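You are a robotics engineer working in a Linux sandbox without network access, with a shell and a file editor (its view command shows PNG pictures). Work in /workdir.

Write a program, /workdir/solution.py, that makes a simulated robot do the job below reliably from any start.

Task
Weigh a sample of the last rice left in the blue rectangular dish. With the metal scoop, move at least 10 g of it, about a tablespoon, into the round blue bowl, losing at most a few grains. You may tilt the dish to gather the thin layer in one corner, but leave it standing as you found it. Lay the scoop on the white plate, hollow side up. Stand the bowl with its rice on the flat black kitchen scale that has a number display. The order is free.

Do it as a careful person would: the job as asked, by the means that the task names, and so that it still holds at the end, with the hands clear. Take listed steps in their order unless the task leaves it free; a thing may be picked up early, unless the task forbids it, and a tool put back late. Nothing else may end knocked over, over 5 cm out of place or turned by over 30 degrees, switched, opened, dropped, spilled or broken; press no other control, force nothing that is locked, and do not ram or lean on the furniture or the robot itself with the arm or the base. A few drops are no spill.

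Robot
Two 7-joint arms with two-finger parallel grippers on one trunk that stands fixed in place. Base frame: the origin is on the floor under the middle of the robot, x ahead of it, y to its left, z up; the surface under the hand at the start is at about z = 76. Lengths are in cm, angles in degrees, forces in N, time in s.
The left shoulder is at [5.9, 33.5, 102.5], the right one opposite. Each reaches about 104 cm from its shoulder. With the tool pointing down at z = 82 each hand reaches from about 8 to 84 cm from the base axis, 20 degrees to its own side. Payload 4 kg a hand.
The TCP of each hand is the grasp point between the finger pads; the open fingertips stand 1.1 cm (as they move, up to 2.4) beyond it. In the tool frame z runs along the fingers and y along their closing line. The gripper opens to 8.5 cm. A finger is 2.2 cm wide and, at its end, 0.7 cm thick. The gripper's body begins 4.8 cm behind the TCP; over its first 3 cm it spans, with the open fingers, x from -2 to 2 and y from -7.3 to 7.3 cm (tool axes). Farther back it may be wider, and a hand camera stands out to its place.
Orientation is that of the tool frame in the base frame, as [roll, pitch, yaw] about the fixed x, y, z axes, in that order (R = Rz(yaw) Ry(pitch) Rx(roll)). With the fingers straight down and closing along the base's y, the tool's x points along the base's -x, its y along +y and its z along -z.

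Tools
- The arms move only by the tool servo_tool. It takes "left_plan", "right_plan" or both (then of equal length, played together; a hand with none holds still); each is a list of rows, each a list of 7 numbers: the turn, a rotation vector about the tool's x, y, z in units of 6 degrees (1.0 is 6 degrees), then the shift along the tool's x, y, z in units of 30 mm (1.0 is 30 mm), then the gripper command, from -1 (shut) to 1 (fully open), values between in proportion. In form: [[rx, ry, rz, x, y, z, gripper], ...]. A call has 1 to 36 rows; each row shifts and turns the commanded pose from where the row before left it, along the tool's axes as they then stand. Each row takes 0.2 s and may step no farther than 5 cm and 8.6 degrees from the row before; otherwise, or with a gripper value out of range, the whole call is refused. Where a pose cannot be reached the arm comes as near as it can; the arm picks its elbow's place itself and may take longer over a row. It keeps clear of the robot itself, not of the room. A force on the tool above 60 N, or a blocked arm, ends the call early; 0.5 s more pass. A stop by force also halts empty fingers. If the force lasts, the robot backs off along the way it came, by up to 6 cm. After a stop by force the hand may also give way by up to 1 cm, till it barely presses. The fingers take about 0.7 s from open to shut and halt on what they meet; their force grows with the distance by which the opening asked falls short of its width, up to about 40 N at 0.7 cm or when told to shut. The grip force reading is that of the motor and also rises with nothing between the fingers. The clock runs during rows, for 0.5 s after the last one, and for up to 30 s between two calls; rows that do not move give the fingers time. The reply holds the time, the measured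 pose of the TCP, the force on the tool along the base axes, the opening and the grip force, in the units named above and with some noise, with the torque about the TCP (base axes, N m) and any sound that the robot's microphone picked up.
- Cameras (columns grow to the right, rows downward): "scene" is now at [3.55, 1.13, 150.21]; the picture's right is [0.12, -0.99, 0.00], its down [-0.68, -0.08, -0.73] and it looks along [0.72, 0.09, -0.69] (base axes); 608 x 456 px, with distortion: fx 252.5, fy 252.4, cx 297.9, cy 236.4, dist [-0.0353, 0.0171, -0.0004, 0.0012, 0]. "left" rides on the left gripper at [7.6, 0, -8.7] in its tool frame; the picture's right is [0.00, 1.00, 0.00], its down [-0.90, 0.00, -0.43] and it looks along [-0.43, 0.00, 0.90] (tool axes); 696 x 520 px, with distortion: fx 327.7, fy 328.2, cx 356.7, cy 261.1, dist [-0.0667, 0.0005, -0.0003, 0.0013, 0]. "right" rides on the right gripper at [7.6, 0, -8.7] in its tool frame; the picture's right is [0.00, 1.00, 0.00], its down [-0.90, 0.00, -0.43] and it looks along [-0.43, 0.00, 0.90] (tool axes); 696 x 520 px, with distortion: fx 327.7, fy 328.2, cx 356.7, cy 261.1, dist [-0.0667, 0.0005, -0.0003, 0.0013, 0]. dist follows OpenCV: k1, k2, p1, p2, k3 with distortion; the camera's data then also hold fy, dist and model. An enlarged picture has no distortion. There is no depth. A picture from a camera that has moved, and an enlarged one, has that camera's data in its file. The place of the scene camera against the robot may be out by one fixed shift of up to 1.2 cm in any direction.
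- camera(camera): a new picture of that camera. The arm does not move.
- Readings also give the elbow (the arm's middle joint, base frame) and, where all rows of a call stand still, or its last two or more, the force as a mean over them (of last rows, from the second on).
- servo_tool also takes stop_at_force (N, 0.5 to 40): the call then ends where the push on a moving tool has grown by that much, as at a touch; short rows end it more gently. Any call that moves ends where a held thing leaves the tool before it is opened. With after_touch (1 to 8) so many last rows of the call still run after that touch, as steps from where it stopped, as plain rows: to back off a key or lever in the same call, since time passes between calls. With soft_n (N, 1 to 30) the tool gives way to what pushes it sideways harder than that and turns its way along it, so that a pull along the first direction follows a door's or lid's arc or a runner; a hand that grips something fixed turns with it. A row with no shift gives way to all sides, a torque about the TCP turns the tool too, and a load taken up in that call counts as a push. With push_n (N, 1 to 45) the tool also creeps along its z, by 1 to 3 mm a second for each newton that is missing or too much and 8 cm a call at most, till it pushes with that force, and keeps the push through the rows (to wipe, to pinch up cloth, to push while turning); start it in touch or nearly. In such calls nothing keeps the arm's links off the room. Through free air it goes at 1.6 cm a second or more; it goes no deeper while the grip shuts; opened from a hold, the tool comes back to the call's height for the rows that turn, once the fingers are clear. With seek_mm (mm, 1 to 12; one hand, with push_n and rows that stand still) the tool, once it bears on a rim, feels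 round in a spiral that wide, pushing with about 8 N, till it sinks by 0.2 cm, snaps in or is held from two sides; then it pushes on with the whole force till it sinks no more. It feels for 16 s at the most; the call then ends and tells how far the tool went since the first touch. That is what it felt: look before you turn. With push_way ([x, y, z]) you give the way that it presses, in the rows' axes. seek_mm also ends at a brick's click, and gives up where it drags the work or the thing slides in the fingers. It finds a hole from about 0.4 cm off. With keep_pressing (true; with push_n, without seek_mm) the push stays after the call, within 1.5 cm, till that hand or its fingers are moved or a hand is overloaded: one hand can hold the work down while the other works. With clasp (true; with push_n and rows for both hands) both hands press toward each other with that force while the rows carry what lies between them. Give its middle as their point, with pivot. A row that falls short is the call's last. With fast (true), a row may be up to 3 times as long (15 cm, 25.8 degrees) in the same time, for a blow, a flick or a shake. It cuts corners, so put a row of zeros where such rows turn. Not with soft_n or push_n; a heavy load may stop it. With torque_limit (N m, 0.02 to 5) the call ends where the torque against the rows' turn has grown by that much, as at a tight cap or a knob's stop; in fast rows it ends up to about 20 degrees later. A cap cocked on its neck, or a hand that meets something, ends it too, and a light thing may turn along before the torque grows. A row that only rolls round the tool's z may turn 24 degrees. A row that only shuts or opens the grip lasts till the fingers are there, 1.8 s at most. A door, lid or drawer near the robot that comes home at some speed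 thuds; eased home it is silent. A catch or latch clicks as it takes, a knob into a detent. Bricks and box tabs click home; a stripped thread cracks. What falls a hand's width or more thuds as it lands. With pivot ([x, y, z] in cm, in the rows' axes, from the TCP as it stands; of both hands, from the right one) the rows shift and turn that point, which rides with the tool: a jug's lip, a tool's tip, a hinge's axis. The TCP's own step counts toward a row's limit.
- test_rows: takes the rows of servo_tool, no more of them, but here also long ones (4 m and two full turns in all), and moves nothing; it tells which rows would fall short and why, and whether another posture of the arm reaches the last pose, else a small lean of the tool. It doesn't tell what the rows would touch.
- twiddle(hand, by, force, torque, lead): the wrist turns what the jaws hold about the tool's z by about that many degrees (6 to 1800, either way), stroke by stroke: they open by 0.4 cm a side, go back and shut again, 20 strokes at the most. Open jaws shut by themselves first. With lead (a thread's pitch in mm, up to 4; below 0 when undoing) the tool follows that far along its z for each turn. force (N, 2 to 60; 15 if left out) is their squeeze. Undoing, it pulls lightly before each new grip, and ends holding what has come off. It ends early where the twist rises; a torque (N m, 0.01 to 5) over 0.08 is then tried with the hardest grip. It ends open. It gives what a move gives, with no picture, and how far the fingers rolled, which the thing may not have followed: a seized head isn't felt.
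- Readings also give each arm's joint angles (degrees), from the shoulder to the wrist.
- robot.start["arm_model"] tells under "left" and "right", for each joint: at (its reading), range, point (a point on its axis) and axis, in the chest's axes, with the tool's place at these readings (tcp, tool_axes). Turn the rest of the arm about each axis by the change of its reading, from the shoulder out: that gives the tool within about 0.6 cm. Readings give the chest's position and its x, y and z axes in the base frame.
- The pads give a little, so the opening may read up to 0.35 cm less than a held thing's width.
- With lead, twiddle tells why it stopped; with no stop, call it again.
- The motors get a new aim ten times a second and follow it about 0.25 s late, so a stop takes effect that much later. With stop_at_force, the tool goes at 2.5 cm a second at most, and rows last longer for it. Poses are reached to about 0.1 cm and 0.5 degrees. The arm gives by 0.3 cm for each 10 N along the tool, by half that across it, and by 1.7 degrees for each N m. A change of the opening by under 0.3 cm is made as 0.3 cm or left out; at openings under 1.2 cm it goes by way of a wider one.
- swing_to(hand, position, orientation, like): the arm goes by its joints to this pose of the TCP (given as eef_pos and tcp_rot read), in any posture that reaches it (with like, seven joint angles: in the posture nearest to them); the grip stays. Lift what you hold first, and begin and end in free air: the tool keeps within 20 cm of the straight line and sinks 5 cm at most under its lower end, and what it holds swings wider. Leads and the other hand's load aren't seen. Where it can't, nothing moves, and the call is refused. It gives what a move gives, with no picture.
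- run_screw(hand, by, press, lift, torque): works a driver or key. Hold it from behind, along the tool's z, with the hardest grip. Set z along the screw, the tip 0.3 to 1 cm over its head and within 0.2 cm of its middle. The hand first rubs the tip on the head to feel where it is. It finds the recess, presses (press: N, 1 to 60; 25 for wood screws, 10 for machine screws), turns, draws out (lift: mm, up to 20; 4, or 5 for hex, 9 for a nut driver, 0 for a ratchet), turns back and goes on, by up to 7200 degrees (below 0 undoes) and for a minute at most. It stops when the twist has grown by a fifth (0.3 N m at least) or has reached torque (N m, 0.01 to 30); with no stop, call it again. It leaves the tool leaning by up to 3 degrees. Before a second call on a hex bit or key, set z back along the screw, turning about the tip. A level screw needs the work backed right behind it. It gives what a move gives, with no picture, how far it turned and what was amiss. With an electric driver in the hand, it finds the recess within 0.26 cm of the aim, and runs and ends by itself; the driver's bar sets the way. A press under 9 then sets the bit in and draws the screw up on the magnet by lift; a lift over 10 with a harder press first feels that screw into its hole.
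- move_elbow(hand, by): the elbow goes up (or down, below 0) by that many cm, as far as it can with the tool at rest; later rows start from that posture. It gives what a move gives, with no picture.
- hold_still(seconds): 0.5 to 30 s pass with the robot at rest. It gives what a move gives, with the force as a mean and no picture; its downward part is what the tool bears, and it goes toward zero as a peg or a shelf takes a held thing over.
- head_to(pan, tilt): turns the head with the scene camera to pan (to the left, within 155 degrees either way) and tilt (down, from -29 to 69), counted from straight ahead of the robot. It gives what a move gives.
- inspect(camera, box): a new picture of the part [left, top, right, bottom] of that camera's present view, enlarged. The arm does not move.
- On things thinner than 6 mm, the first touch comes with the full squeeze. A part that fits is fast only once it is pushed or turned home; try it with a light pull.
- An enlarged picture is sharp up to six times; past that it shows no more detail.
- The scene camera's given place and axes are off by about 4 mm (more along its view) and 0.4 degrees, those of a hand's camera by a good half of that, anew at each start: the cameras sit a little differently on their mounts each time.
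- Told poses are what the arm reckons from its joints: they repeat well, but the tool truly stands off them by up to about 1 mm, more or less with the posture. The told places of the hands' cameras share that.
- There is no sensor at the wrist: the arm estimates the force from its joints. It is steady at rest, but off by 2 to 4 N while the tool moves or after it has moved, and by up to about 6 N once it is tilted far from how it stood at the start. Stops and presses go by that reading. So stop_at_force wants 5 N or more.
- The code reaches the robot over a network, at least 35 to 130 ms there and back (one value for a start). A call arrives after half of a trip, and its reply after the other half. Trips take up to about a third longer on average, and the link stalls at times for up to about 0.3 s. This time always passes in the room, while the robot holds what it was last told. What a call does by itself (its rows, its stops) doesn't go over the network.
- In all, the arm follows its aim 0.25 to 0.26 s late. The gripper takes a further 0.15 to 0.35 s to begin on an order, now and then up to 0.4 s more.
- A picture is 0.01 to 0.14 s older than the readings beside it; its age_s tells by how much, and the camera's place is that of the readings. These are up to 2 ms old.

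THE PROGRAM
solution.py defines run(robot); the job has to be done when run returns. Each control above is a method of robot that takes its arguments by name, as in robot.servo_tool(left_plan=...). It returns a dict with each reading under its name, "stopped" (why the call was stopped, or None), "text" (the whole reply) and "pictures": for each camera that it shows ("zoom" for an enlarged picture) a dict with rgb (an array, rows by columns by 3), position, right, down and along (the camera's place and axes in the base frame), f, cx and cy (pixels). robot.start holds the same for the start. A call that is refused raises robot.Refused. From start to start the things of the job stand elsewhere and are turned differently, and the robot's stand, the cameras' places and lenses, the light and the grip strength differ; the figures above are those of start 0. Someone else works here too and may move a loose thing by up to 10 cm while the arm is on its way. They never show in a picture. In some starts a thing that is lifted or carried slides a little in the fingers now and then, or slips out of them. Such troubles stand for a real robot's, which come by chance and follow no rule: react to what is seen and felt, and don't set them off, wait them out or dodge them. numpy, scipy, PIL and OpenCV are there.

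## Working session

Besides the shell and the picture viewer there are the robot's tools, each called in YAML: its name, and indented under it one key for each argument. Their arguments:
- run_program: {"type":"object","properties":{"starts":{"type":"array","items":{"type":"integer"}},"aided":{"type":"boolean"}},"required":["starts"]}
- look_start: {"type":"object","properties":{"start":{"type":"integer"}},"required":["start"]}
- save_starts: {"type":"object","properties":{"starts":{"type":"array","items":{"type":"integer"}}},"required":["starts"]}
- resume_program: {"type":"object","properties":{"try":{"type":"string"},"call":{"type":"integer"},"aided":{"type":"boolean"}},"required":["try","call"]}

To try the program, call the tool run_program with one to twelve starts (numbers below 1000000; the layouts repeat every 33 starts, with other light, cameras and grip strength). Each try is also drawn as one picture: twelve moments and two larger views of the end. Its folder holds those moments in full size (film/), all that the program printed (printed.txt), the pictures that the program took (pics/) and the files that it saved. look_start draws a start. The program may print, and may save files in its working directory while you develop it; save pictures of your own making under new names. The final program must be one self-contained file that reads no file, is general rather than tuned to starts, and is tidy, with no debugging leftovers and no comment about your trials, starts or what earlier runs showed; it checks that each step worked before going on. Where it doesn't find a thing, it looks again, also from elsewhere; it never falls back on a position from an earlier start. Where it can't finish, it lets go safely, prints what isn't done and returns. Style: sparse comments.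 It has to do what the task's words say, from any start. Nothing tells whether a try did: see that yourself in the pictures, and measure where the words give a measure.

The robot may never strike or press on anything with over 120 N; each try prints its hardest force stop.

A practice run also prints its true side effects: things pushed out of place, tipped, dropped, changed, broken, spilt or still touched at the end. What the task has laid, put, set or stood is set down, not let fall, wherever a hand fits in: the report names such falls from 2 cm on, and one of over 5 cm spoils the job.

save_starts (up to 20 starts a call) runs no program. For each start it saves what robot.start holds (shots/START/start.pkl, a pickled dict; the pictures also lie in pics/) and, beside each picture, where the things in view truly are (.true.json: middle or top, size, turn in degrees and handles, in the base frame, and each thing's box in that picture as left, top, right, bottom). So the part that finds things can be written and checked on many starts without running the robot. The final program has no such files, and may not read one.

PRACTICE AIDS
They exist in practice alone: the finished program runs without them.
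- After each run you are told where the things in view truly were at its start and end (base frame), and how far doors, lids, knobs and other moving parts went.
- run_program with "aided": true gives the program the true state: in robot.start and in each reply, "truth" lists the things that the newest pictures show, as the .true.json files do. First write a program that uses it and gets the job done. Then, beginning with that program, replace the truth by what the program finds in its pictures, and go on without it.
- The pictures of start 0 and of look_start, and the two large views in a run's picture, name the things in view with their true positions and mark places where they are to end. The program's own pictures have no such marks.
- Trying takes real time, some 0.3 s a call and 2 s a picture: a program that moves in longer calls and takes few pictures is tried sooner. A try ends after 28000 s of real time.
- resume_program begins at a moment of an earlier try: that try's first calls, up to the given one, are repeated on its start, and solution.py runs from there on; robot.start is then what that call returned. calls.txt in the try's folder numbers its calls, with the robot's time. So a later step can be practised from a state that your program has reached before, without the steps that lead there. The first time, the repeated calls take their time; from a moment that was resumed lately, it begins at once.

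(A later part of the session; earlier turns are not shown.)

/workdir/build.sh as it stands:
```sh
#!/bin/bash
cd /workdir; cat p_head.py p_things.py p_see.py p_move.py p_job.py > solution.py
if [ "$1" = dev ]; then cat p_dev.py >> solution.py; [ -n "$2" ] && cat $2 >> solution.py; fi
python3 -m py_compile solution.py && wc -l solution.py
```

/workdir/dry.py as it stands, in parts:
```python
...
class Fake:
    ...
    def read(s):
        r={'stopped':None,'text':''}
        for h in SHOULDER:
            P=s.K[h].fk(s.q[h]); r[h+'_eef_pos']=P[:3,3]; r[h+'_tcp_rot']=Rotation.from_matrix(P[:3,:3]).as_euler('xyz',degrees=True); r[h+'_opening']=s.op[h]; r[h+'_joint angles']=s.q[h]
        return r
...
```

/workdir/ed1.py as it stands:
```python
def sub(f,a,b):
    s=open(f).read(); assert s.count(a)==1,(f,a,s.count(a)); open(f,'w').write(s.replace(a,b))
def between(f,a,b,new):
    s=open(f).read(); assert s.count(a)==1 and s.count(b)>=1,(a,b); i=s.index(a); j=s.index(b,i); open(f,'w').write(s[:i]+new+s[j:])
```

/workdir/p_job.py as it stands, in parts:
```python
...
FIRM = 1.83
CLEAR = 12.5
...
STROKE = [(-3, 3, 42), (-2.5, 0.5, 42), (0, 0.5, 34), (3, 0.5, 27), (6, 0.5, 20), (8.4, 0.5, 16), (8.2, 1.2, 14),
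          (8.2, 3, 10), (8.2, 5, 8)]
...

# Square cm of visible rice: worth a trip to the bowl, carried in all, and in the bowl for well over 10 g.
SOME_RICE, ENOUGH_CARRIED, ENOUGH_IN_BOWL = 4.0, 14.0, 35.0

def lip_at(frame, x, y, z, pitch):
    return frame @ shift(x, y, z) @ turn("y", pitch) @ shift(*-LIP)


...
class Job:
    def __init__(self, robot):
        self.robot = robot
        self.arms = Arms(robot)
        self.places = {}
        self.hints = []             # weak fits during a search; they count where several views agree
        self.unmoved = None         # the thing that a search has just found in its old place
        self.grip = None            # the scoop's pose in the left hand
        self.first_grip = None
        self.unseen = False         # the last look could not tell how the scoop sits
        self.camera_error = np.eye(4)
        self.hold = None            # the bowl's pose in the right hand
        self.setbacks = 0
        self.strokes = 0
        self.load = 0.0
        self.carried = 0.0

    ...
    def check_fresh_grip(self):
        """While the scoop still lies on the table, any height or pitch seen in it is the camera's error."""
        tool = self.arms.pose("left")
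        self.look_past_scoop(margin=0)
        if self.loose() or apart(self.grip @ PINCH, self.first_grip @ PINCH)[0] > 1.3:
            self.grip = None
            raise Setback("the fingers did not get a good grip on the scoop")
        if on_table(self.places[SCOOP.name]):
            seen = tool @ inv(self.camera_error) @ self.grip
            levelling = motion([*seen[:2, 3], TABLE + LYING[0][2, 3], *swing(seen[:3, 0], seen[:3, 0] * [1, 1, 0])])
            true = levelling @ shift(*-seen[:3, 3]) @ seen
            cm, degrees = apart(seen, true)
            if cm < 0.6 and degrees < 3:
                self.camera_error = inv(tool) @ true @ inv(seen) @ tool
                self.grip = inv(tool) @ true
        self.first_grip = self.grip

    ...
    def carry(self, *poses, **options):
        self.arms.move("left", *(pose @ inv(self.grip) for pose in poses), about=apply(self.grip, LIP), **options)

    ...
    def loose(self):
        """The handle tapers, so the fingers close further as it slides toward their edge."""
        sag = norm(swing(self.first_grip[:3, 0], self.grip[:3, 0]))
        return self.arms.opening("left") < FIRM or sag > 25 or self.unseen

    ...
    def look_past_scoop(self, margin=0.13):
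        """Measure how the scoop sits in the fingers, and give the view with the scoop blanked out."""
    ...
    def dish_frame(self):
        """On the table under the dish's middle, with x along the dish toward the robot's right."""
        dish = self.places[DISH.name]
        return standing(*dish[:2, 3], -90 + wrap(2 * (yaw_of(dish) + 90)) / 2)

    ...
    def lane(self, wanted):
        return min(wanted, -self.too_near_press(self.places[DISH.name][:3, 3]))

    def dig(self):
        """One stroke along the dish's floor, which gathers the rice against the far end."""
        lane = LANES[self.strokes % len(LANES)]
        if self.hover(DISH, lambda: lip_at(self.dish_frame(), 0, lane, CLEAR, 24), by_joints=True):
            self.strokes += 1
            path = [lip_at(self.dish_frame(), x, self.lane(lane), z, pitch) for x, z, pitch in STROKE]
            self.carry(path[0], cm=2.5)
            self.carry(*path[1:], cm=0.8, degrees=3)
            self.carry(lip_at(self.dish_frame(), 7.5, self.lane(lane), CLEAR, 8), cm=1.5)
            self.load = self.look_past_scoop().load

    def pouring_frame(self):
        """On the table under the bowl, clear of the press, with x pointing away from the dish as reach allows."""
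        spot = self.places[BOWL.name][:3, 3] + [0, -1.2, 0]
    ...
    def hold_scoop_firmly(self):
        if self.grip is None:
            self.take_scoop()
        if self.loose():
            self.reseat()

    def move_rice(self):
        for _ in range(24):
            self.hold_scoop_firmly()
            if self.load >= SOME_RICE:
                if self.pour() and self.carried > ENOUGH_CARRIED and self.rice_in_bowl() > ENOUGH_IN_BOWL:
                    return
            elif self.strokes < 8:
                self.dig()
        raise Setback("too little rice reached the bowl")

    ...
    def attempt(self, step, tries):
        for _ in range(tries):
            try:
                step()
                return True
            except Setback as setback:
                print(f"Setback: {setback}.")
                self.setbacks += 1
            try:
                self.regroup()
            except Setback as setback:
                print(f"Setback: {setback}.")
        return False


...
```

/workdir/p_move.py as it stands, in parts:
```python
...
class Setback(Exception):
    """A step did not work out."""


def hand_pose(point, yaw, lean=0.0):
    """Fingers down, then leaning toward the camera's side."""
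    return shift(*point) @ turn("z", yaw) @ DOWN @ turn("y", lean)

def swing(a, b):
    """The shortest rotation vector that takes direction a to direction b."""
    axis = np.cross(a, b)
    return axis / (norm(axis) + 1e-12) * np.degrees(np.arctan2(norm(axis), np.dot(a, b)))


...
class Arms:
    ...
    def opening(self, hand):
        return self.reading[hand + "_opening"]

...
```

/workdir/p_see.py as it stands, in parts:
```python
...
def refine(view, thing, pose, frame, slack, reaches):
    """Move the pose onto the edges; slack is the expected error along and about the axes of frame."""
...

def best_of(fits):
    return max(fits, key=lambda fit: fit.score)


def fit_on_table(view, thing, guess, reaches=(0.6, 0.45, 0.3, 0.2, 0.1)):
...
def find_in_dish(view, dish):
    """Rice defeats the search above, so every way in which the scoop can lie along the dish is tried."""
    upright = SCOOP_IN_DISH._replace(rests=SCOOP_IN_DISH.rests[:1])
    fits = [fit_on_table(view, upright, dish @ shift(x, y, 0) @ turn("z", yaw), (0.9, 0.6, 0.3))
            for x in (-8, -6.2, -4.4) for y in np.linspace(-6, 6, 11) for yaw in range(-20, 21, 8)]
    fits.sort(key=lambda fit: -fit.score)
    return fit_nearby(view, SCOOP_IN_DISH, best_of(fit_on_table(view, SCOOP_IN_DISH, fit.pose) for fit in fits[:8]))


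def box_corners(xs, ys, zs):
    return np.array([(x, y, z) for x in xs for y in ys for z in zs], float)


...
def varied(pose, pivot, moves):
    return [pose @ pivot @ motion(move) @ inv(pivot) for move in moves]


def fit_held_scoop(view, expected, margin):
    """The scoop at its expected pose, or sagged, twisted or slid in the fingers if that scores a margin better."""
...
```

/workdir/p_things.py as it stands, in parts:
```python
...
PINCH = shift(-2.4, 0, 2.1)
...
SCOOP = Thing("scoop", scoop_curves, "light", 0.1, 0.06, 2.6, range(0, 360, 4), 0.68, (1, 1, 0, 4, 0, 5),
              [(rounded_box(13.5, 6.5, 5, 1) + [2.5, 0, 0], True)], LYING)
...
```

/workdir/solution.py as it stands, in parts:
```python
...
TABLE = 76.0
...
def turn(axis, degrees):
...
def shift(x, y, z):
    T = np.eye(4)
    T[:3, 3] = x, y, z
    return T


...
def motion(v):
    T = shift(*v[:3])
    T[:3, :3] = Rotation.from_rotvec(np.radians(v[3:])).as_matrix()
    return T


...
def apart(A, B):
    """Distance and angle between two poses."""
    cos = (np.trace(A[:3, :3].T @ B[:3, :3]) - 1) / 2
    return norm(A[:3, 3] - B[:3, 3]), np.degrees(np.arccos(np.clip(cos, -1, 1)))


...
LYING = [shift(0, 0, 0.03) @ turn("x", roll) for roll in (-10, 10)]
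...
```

```bash
cd /workdir && mkdir -p bak025 && cp p_*.py bak025/ && python3 - <<'E'
exec(open('/workdir/ed1.py').read())
between('p_see.py','def fit_held_scoop','def fit_held_bowl','''def fit_held_scoop(view, expected, margin):
    """The scoop at its expected pose, or sagged, twisted or slid in the fingers if that scores a margin better."""
    def settle(pose, moves, reaches):
        return [refine(view, SCOOP, start, start @ PINCH, [0.7, 0.15, 0.5, 6, 6, 1.5], reaches)
                for start in varied(pose, PINCH, moves)]

    def sagged(x, z, twist, sag):
        """It sags about the handle's thick end, behind the pinch."""
        return x - 0.025 * max(sag, 0), 0, z - 0.055 * max(sag, 0), twist, sag, 0

    likely = [sagged(x, 0, 0, sag) for x in (-0.8, 0, 0.8) for sag in range(-18, 31, 6)]
    unlikely = [sagged(x, z, twist, sag) for x, z in ((-1.5, 0), (1.5, 0), (0, -1), (0, 0)) for twist in (-35, 0, 35)
                for sag in range(-21, 36, 7)]
    nudges = [sign * np.array(move) for sign in (-1, 1) for move in
              [(0.4, 0, 0, 0, 0, 0), (0, 0, 0.4, 0, 2, 0), (0, 0, 0, 7, 0, 0), (0, 0, 0, 0, 3, 0)]]
    same, = settle(expected, [np.zeros(6)], (5, 3, 2))
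    fits = [same._replace(score=same.score + margin * (same.score > 0.6))]
    for moves, good in ((likely, 0.95), (unlikely, 0.7)):
        if best_of(fits).score < good:
            for fit in ranked(settle(expected, moves, (14, 9, 6, 4, 3)))[:3]:
                for _ in range(2):
                    fit = best_of([fit] + settle(fit.pose, nudges, (7, 5, 3, 2)))
                fits.append(fit)
    return best_of(fits)


''')
E
cat ed1.py; grep -n "def fit_held_bowl" -B4 -A2 p_see.py
```

```text
def sub(f,a,b):
    s=open(f).read(); assert s.count(a)==1,(f,a,s.count(a)); open(f,'w').write(s.replace(a,b))
def between(f,a,b,new):
    s=open(f).read(); assert s.count(a)==1 and s.count(b)>=1,(a,b); i=s.index(a); j=s.index(b,i); open(f,'w').write(s[:i]+new+s[j:])
247-                fits.append(fit)
248-    return best_of(fits)
249-
250-
251:def fit_held_bowl(view, expected):
252-    moves = [(0, 0, z, roll, sag, 0) for z in (0, -0.8) for roll in (-12, 0, 12) for sag in range(-4, 29, 6)]
253-    return best_of(refine(view, BOWL, start, start @ RIM, [0.3, 0.7, 0.7, 5, 6, 0], (30, 20, 12, 8, 5, 3))
```

```bash
cd /workdir && python3 - <<'E'
exec(open('/workdir/ed1.py').read())
sub('p_see.py','''def best_of(fits):
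    return max(fits, key=lambda fit: fit.score)
''','''def ranked(fits):
    return sorted(fits, key=lambda fit: -fit.score)


def best_of(fits):
    return ranked(fits)[0]
''')
sub('p_see.py','''    fits = [fit_on_table(view, upright, dish @ shift(x, y, 0) @ turn("z", yaw), (0.9, 0.6, 0.3))
            for x in (-8, -6.2, -4.4) for y in np.linspace(-6, 6, 11) for yaw in range(-20, 21, 8)]
    fits.sort(key=lambda fit: -fit.score)
''','''    fits = ranked(fit_on_table(view, upright, dish @ shift(x, y, 0) @ turn("z", yaw), (0.9, 0.6, 0.3))
                  for x in (-8, -6.2, -4.4) for y in np.linspace(-6, 6, 11) for yaw in range(-20, 21, 8))
''')
sub('p_move.py','''    """A step did not work out."""
''','''    """A step did not work out."""


class DeadEnd(Setback):
    """Trying the step again would not help."""
''')
J='p_job.py'
sub(J,'''# Square cm of visible rice: worth a trip to the bowl, carried in all, and in the bowl for well over 10 g.
SOME_RICE, ENOUGH_CARRIED, ENOUGH_IN_BOWL = 4.0, 14.0, 35.0''','''# Square cm of visible rice: worth a trip to the bowl, a fair load, carried in all, and in the bowl for over 10 g.
SOME_RICE, FAIR_LOAD, ENOUGH_CARRIED, ENOUGH_IN_BOWL = 4.0, 5.5, 12.0, 38.0''')
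sub(J,'''        self.strokes = 0
''','''        self.strokes = 0
        self.deeper = 0.0
''')
sub(J,'self.first_grip @ PINCH)[0] > 1.3:','self.first_grip @ PINCH)[0] > 1.6:')
sub(J,'''            levelling = motion([*seen[:2, 3], TABLE + LYING[0][2, 3], *swing(seen[:3, 0], seen[:3, 0] * [1, 1, 0])])
            true = levelling @ shift(*-seen[:3, 3]) @ seen
            cm, degrees = apart(seen, true)
            if cm < 0.6 and degrees < 3:''','''            ray = seen[:3, 3] - (tool @ self.arms.mount["left"])[:3, 3]
            origin = seen[:3, 3] + ray * (TABLE + LYING[0][2, 3] - seen[2, 3]) / ray[2]
            true = motion([*origin, *swing(seen[:3, 0], seen[:3, 0] * [1, 1, 0])]) @ shift(*-seen[:3, 3]) @ seen
            cm, degrees = apart(seen, true)
            if cm < 1.2 and degrees < 3:''')
sub(J,'''        return self.arms.opening("left") < FIRM or sag > 25 or self.unseen''','''        return self.arms.opening("left") < FIRM or sag > 14 or apart(self.first_grip, self.grip)[1] > 32 or self.unseen''')
sub(J,'''self.lane(lane), z, pitch) for x, z, pitch in STROKE]''','''self.lane(lane), z - self.deeper, pitch) for x, z, pitch in STROKE]''')
sub(J,'''            self.carry(lip_at(self.dish_frame(), 7.5, self.lane(lane), CLEAR, 8), cm=1.5)
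            self.load = self.look_past_scoop().load
''','''            self.carry(lip_at(self.dish_frame(), 7.5, self.lane(lane), CLEAR, 8), cm=1.5)
            self.load = self.look_past_scoop().load
            if self.load < FAIR_LOAD and not self.loose():
                self.deeper = min(0.5, self.deeper + 0.25)
''')
sub(J,'''        for _ in range(24):
            self.hold_scoop_firmly()''','''        for _ in range(30):
            self.hold_scoop_firmly()''')
sub(J,'''            elif self.strokes < 8:
                self.dig()
        raise Setback("too little rice reached the bowl")''','''            elif self.strokes < 10:
                self.dig()
            else:
                break
        raise DeadEnd("too little rice reached the bowl")''')
sub(J,'''                self.setbacks += 1
''','''                self.setbacks += 1
                if isinstance(setback, DeadEnd):
                    break
''')
E
./build.sh && awk 'length>124' solution.py | head; cat dryall.sh; grep -v "find\|spot" runs/025_start218/log.txt | grep -v "^    grain" | sed -n 1,110p | cut -c1-165
```

```text
1344 solution.py
SCOOP_SHAPE = np.vstack([box_corners((0, 4.5, 9, 13.4), (-3.8, 3.8), [0]), box_corners(np.linspace(-8.7, 13.4, 9), [0], [2])])
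cd /workdir; (python3 dry.py "range(0,17)" > d1.txt 2>&1 & python3 dry.py "range(17,33)" > d2.txt 2>&1; wait); cat d1.txt d2.txt | grep -v "no truth" | uniq | sed 's/move_rice\///g' | cut -c1-${1:-330}
#1 t=2.3 swing_to left [-3.2, 32.2, -3.6, 49.9, -0.2, 95.8, 170.5]
#2 t=5.2 swing_to right [7.0, 31.1, -3.7, 51.6, 0.1, 93.7, 170.5]
#3 survey {'camera': 'left'}
#4 survey {'camera': 'right'}
#5 t=12.1 approach_scoop left rows=24 [56.12, 28.3, 83.53] F [2.2, -0.1, -0.2] op 4.93 0.0 [13, 41, 0, 140, -18, -54, 0] 
#5 t=12.1 approach_scoop right rows=24 [52.21, -42.91, 110.34] F [2.1, -0.2, 0.5] op 8.53 0.0 [-27, 25, 7, 71, -33, 94, 148] 
#6 approach_scoop {'camera': 'left'}
#7 t=15.6  left rows=4 [56.07, 28.57, 78.64] F [1.7, 0.4, 0.4] op 4.93 0.1 [12, 52, 0, 140, -16, -64, -3] 
#8 t=17.1 shut_on_handle/set_fingers left rows=1 [56.07, 28.56, 78.67] F [2.0, -0.7, -0.3] op 2.04 39.1 [12, 52, 0, 140, -16, -64, -3] 
#9 look_past_scoop {'camera': 'left'}
    held 0.89 [ 0.07 -0.01 -0.1 ] [2.8 0.3 0.3] lip [72.6  29.64 75.84] ('err', array([ 0.17, -0.01, -0.12]), array([ 0.1 ,  0.09, -0.04]), [61.3, 29.1, 78.1])
#10 t=18.8  left rows=5 [56.4, 28.5, 88.55] F [0.1, -0.5, -1.8] op 0.0 32.3 [14, 30, 1, 139, -20, -42, 3] stopped in row 4 (left hand): the held thing left the tool;
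   TEXT clock: 18.8 | left_eef_pos: [56.4, 28.5, 88.55] | left_tcp_rot: [179.8, -52.0, 4.6] | left_ft_force: [0.1, -0.5, -1.8] | left_torque: [0.03, 0.29, 0.08] | le
Setback: a move was stopped (stopped in row 4 (left hand): the held thing left the tool; the commanded pose is now the measured one).
#11 t=19.6 regroup/set_fingers left rows=1 [56.4, 28.5, 88.55] F [0.0, 0.0, -1.5] op 0.0 32.5 [14, 30, 1, 139, -20, -43, 3] 
#12 t=21.1 regroup/set_fingers left rows=1 [56.39, 28.5, 88.53] F [0.0, 0.0, -1.4] op 4.9 0.1 [14, 30, 1, 139, -20, -43, 3] 
#13 t=22.6  left rows=3 [56.38, 28.46, 100.1] F [0.9, -0.6, -1.7] op 4.9 0.1 [26, 10, 15, 132, -41, -16, 28] 
#14 t=27.9 swing_to left [-23.0, 15.9, -9.9, 80.1, -9.9, 73.7, 97.4]
#15 t=30.1 swing_to right [-19.2, 23.8, -9.8, 66.7, -6.6, 83.7, 122.9]
#16 t=30.9  left rows=1 [53.19, 34.77, 109.99] F [1.3, 0.7, 0.4] op 4.9 0.0 [-18, 15, -11, 80, -8, 75, 90] 
#17 view_from_above {'camera': 'left'}
#18 t=38.5 approach_scoop left rows=14 [56.07, 28.94, 83.7] F [1.1, 0.1, -1.0] op 4.9 0.0 [21, 41, 14, 142, -5, -53, -12] 
#18 t=38.5 approach_scoop right rows=14 [52.18, -43.03, 110.45] F [1.5, 0.6, -1.6] op 8.53 0.1 [-39, 26, -13, 71, -25, 90, 142] 
#19 approach_scoop {'camera': 'left'}
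#20 t=42.1  left rows=4 [55.64, 29.25, 78.58] F [0.7, -0.6, 0.4] op 4.9 0.1 [21, 52, 13, 141, -5, -63, -15] 
#21 t=44.1 shut_on_handle/set_fingers left rows=1 [55.64, 29.25, 78.6] F [-0.4, -0.5, 0.1] op 1.9 39.6 [21, 53, 13, 142, -5, -63, -15] 
#22 look_past_scoop {'camera': 'left'}
    held 0.90 [-0.1  -0.13  0.15] [4.  0.4 0.6] lip [71.98 29.9  75.82] ('err', array([ 0.37,  0.06, -0.04]), array([0.29, 0.13, 0.09]), [60.5, 29.6, 78.1])
#23 t=46.4  left rows=5 [55.92, 29.23, 91.59] F [0.3, -0.4, -1.9] op 0.0 29.9 [24, 24, 18, 140, -6, -34, -7] stopped in row 5 (left hand): the held thing left the to
   TEXT clock: 46.4 | left_eef_pos: [55.92, 29.23, 91.59] | left_tcp_rot: [179.9, -51.9, 2.8] | left_ft_force: [0.3, -0.4, -1.9] | left_torque: [-0.01, 0.38, 0.05] |
Setback: a move was stopped (stopped in row 5 (left hand): the held thing left the tool; the commanded pose is now the measured one).
#24 t=47.0 regroup/set_fingers left rows=1 [55.91, 29.23, 91.57] F [0.2, -0.4, -1.9] op 0.0 28.7 [24, 24, 18, 140, -6, -34, -7] stopped in row 1 (left hand): the hel
   TEXT clock: 47.0 | left_eef_pos: [55.91, 29.23, 91.57] | left_tcp_rot: [179.9, -51.9, 2.8] | left_ft_force: [0.2, -0.4, -1.9] | left_mean force: [0.34, -0.38, -1.
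#25 t=48.4 regroup/set_fingers left rows=1 [55.92, 29.23, 91.58] F [0.2, -0.3, -2.0] op 4.93 0.1 [24, 24, 18, 140, -6, -34, -7] 
#26 t=49.5  left rows=2 [55.92, 29.21, 100.02] F [0.7, -1.0, -1.0] op 4.93 0.0 [36, 9, 30, 133, -19, -14, 8] 
#27 t=54.8 swing_to left [-22.2, 16.1, -8.8, 79.7, -10.5, 74.1, 97.8]
#28 t=56.6 swing_to right [-19.4, 23.5, -10.2, 67.0, -6.3, 83.2, 122.6]
#29 t=57.4  left rows=1 [53.07, 35.34, 110.07] F [0.5, 1.3, -0.2] op 4.93 0.0 [-17, 16, -9, 79, -9, 76, 91] 
#30 view_from_above {'camera': 'left'}
#31 t=65.6 approach_scoop left rows=14 [51.11, 27.9, 83.72] F [-0.1, 1.2, -0.1] op 4.93 0.0 [11, 34, 7, 102, -5, 44, -11] 
#31 t=65.6 approach_scoop right rows=14 [52.25, -42.97, 110.45] F [0.2, -1.0, -0.3] op 8.53 0.1 [-39, 26, -13, 70, -25, 91, 141] 
#32 approach_scoop {'camera': 'left'}
#33 t=69.1  left rows=4 [51.1, 28.18, 78.7] F [-1.2, 0.4, 2.4] op 4.93 0.2 [10, 39, 6, 104, -6, 36, -10] 
#34 t=71.0 shut_on_handle/set_fingers left rows=1 [51.1, 28.19, 78.74] F [-0.7, 0.9, 2.5] op 1.73 40.1 [10, 39, 6, 104, -6, 36, -10] 
#35 t=72.3  left rows=4 [51.43, 28.2, 87.28] F [0.4, 0.6, -1.1] op 0.0 32.2 [10, 31, 7, 99, -4, 50, -12] stopped in row 4 (left hand): the held thing left the tool; 
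   TEXT clock: 72.3 | left_eef_pos: [51.43, 28.2, 87.28] | left_tcp_rot: [-179.9, 0.0, 10.5] | left_ft_force: [0.4, 0.6, -1.1] | left_torque: [-0.11, 0.05, 0.05] | l
Setback: a move was stopped (stopped in row 4 (left hand): the held thing left the tool; the commanded pose is now the measured one).
#36 t=73.0 regroup/set_fingers left rows=1 [51.43, 28.2, 87.29] F [-0.4, 0.0, -0.2] op 0.0 31.7 [10, 31, 7, 99, -4, 50, -12] 
#37 t=74.4 regroup/set_fingers left rows=1 [51.42, 28.2, 87.28] F [-0.2, 0.0, -0.2] op 4.9 0.1 [10, 31, 7, 99, -4, 50, -12] 
#38 t=75.8  left rows=3 [51.36, 28.15, 100.08] F [-0.5, 1.0, -1.2] op 4.9 0.0 [11, 22, 8, 87, -3, 70, -13] 
#39 t=82.1 swing_to left [-21.8, 16.0, -8.4, 79.8, -10.5, 74.1, 98.0]
#40 t=83.9 swing_to right [-19.8, 23.5, -10.7, 67.2, -6.1, 83.1, 122.5]
#41 t=84.9  left rows=2 [51.75, 35.0, 110.17] F [1.0, 1.1, -0.5] op 4.9 0.0 [-15, 19, -8, 73, -6, 85, 86] 
#42 view_from_above {'camera': 'left'}
#43 t=92.5 approach_scoop left rows=14 [51.18, 27.99, 83.69] F [0.5, 1.0, -0.8] op 4.9 0.0 [11, 34, 7, 102, -6, 44, -11] 
#43 t=92.5 approach_scoop right rows=14 [52.29, -42.96, 110.43] F [1.0, -0.7, -0.2] op 8.53 0.0 [-40, 26, -14, 70, -25, 91, 141] 
#44 approach_scoop {'camera': 'left'}
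#45 t=96.0  left rows=4 [51.22, 28.35, 78.75] F [-0.5, 1.1, -1.3] op 4.9 0.1 [9, 39, 6, 104, -7, 36, -9] 
#46 t=97.4 shut_on_handle/set_fingers left rows=1 [51.2, 28.42, 78.79] F [0.6, 1.6, 2.4] op 1.77 39.8 [10, 39, 6, 104, -7, 36, -10] 
#47 t=98.8  left rows=4 [51.5, 28.41, 87.83] F [0.5, 0.7, -1.5] op 1.77 39.6 [11, 30, 8, 98, -5, 50, -11] 
#48 t=99.6  left rows=1 [51.53, 28.42, 87.8] F [0.6, 1.1, -1.3] op 1.77 39.8 [11, 30, 8, 98, -5, 50, -11] 
#49 t=102.0  left rows=9 [53.04, 34.49, 87.87] F [-0.4, -0.3, -1.7] op 1.73 39.7 [-4, 31, -4, 97, 4, 50, 37] 
#50 t=103.4  left rows=4 [53.04, 34.4, 80.81] F [0.7, 0.5, -1.1] op 1.73 39.8 [-3, 38, -3, 101, 5, 39, 36] 
#51 t=104.8  left rows=4 [52.99, 34.45, 78.9] F [0.2, 0.5, 0.0] op 1.73 39.5 [-2, 40, -3, 102, 6, 36, 35] 
#52 t=106.1 put_scoop_down/set_fingers left rows=1 [53.01, 34.44, 78.92] F [0.6, 0.9, 1.0] op 4.9 0.0 [-2, 40, -3, 102, 6, 36, 35] 
#53 t=107.7  left rows=5 [53.01, 34.49, 90.86] F [0.1, 1.8, 0.5] op 4.9 0.1 [-4, 28, -5, 95, 4, 54, 37] 
#54 t=110.7 approach_scoop left rows=11 [52.2, 35.16, 83.62] F [-0.3, -0.2, 0.1] op 4.9 0.0 [-74, 67, -64, 128, -40, -7, 122] 
#54 t=110.7 approach_scoop right rows=11 [52.28, -42.99, 110.42] F [-0.7, -1.5, -0.9] op 8.53 0.0 [-40, 27, -14, 70, -25, 91, 141] 
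#55 approach_scoop {'camera': 'left'}
#56 t=114.3  left rows=4 [52.23, 35.59, 78.57] F [-0.5, -1.4, 0.8] op 4.9 0.0 [-74, 75, -61, 127, -34, -12, 123] 
#57 t=116.1 shut_on_handle/set_fingers left rows=1 [52.21, 35.58, 78.56] F [-0.4, -1.5, 0.9] op 1.97 39.8 [-73, 75, -61, 127, -34, -12, 123] 
#58 look_past_scoop {'camera': 'left'}
    held 0.89 [-0.04 -0.03 -0.11] [ 2.1 -0.6  0.3] lip [64.8  24.95 75.88] ('err', array([ 0.22, -0.1 , -0.12]), array([ 0.15,  0.  , -0.05]), [56.2, 32.4, 78.1])
#59 t=118.1  left rows=5 [52.51, 35.66, 91.6] F [-0.4, -1.2, -3.2] op 1.97 39.1 [-75, 47, -62, 125, -46, 9, 114] 
#60 t=120.5  left rows=8 [58.39, 20.93, 97.57] F [-1.0, -0.4, -1.7] op 1.97 39.3 [-25, 35, -37, 85, -7, 56, 95] 
#61 look_past_scoop {'camera': 'left'}
    held 0.93 [-0.01 -0.07  0.01] [1.5 0.  0.2] lip [58.63  7.03 88.46] ('err', array([-0.03, -0.07, -0.04]), array([-0.01, -0.03, -0.05]), [58.6, 16.4, 95.0])
#62 t=122.3  left rows=3 [58.61, 20.36, 91.89] F [0.2, 0.9, -1.0] op 1.97 39.3 [-7, 36, -25, 84, 7, 55, 79] 
#63 t=127.6  left rows=23 [58.69, 14.6, 85.85] F [-0.5, -0.5, -2.7] op 1.9 39.3 [-30, 56, -48, 93, -9, 36, 102] 
#64 t=129.2  left rows=5 [58.69, 15.3, 93.31] F [-1.3, 0.5, -1.5] op 1.9 39.4 [-32, 49, -50, 89, -10, 45, 99] 
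#65 look_past_scoop {'camera': 'left'}
    held 0.94 [-0.17 -0.01  0.25] [2.3 0.7 0.1] lip [58.78 -0.43 88.47] ('err', array([-0.02, -0.04,  0.16]), array([-0.07,  0.01,  0.29]), [58.8, 10.3, 92.1])
#66 t=132.6  left rows=12 [57.68, -7.93, 93.03] F [-0.6, 0.8, -1.1] op 1.84 39.5 [-2, 50, -43, 83, -11, 32, 79] 
#67 look_past_scoop {'camera': 'left'}
    held 0.70 [-0.06  0.18 -0.42] [ 0.7  1.  -1.8] lip [ 57.59 -23.57  87.67] ('err', array([ 0.03, -0.32,  0.05]), array([ 0.3 , -0.17, -0.17]), [57.8, -12.6, 91.5]
#68 watch_bowl/enlarge {'camera': 'right', 'box': [207, 42, 524, 279]}
#69 t=139.1  left rows=23 [57.2, -17.71, 95.83] F [-2.2, -0.2, -0.8] op 1.84 40.0 [25, 49, -2, 66, -54, 57, -78] 
#70 t=141.4  left rows=9 [57.12, -10.55, 95.29] F [-0.7, -1.8, 1.1] op 1.84 40.0 [1, 60, -22, 84, -78, 62, -32] 
#71 look_past_scoop {'camera': 'left'}
    held 0.89 [-0.1  -0.05  0.1 ] [ 2.6 -0.   0.7] lip [ 57.43 -23.69  85.53] ('err', array([ 0.25, -0.09, -0.18]), array([ 0.17,  0.12, -0.25]), [56.9, -14.3, 92.2]
#72 t=143.3  left rows=4 [57.27, -17.7, 103.62] F [-1.4, 0.3, -0.5] op 1.84 39.8 [35, 43, 16, 63, -63, 66, -84] 
#73 t=148.6  left rows=23 [56.26, 20.42, 97.38] F [-0.8, 0.1, -2.6] op 1.8 39.9 [-3, 30, -1, 86, -32, 65, 108] 
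#74 look_past_scoop {'camera': 'left'}
    held 0.81 [ 0.1  -0.06 -0.29] [ 3.9 -3.6  0.9] lip [56.7   6.3  88.98] ('err', array([-0.01, -0.19, -0.06]), array([ 0.04, -0.15, -0.07]), [56.5, 16.2, 94.9])
#75 t=150.4  left rows=4 [58.57, 14.26, 98.11] F [-1.0, 0.6, -0.8] op 1.8 39.1 [-2, 35, -4, 80, -37, 68, 104] 
#76 look_past_scoop {'camera': 'left'}
    held 0.97 [-0.02 -0.01  0.05] [-1.2  0.3  0. ] lip [58.59 -0.77 91.53] ('err', array([-0.03, -0.2 , -0.07]), array([-0.05, -0.07, -0.05]), [58.7, 9.8, 96.2])
#77 t=151.9  left rows=4 [58.7, 14.38, 90.87] F [-0.3, 0.6, -0.4] op 1.8 39.6 [-3, 41, -6, 85, -38, 59, 111] 
#78 t=155.6  left rows=10 [58.67, 14.33, 83.15] F [-0.8, 1.5, 1.7] op 1.8 39.9 [-4, 48, -7, 88, -41, 52, 118] 
#79 t=157.0 reseat/set_fingers left rows=1 [58.66, 14.34, 83.05] F [-1.2, -0.1, -0.1] op 3.4 0.1 [-4, 48, -7, 88, -41, 51, 118] 
#80 t=157.8  left rows=1 [58.65, 14.58, 82.78] F [0.0, -0.4, -0.4] op 3.4 0.0 [-6, 49, -8, 89, -43, 51, 121] 
#81 t=159.2 shut_on_handle/set_fingers left rows=1 [58.64, 14.62, 82.75] F [-0.3, -0.1, 0.4] op 1.9 39.4 [-6, 49, -8, 89, -43, 51, 121] 
#82 look_past_scoop {'camera': 'left'}
    held 0.84 [-0.07 -0.08  0.09] [-2.6 -1.5  0.4] lip [58.65 -0.81 76.86] ('err', array([ 0.03, -0.12, -0.02]), array([-0.03, -0.15,  0.05]), [58.7, 9.8, 81.2])
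#83 t=161.1  left rows=5 [58.92, 14.64, 95.77] F [-0.9, 0.9, -1.3] op 1.9 39.7 [-4, 38, -6, 82, -39, 65, 108] 
#84 look_past_scoop {'camera': 'left'}
    held 0.92 [ 0.02 -0.01 -0.09] [ 0.4 -0.1  0.1] lip [58.96 -0.8  89.8 ] ('err', array([-0.  , -0.11,  0.03]), array([-0.09, -0.14, -0.  ]), [59.0, 9.8, 94.1])
#85 t=162.8  left rows=3 [56.39, 20.61, 97.59] F [0.5, -1.1, -2.2] op 1.9 39.4 [-2, 30, -1, 84, -28, 66, 104] 
#86 look_past_scoop {'camera': 'left'}
    held 0.92 [ 0.01  0.02 -0.  ] [ 0.4  0.1 -0. ] lip [56.46  6.95 88.3 ] ('err', array([-0.02, -0.17, -0.18]), array([ 0.01, -0.13, -0.08]), [56.5, 16.4, 95.0])
```

```bash
cd /workdir && python3 - <<'E'
exec(open('/workdir/ed1.py').read())
sub('p_job.py','''SCOOP_SHAPE = np.vstack([box_corners((0, 4.5, 9, 13.4), (-3.8, 3.8), [0]), box_corners(np.linspace(-8.7, 13.4, 9), [0], [2])])''','''SCOOP_SHAPE = np.vstack([box_corners((0, 4.5, 9, 13.4), (-3.8, 3.8), [0]),
                         box_corners(np.linspace(-8.7, 13.4, 9), [0], [2])])''')
E
./build.sh && timeout 560 bash dryall.sh | grep -c 'Setback\|Not done\|Error'; tail -3 d1.txt | cut -c1-200; ./build.sh dev
```

```text
1345 solution.py
0
   t=97 
== 16 scoop [57.8 21.6] 0 dish [59.  2.] bowl [ 58. -24.] plate [58. 41.] bar [ 66.1 -12. ]
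   t=95 
1413 solution.py
```

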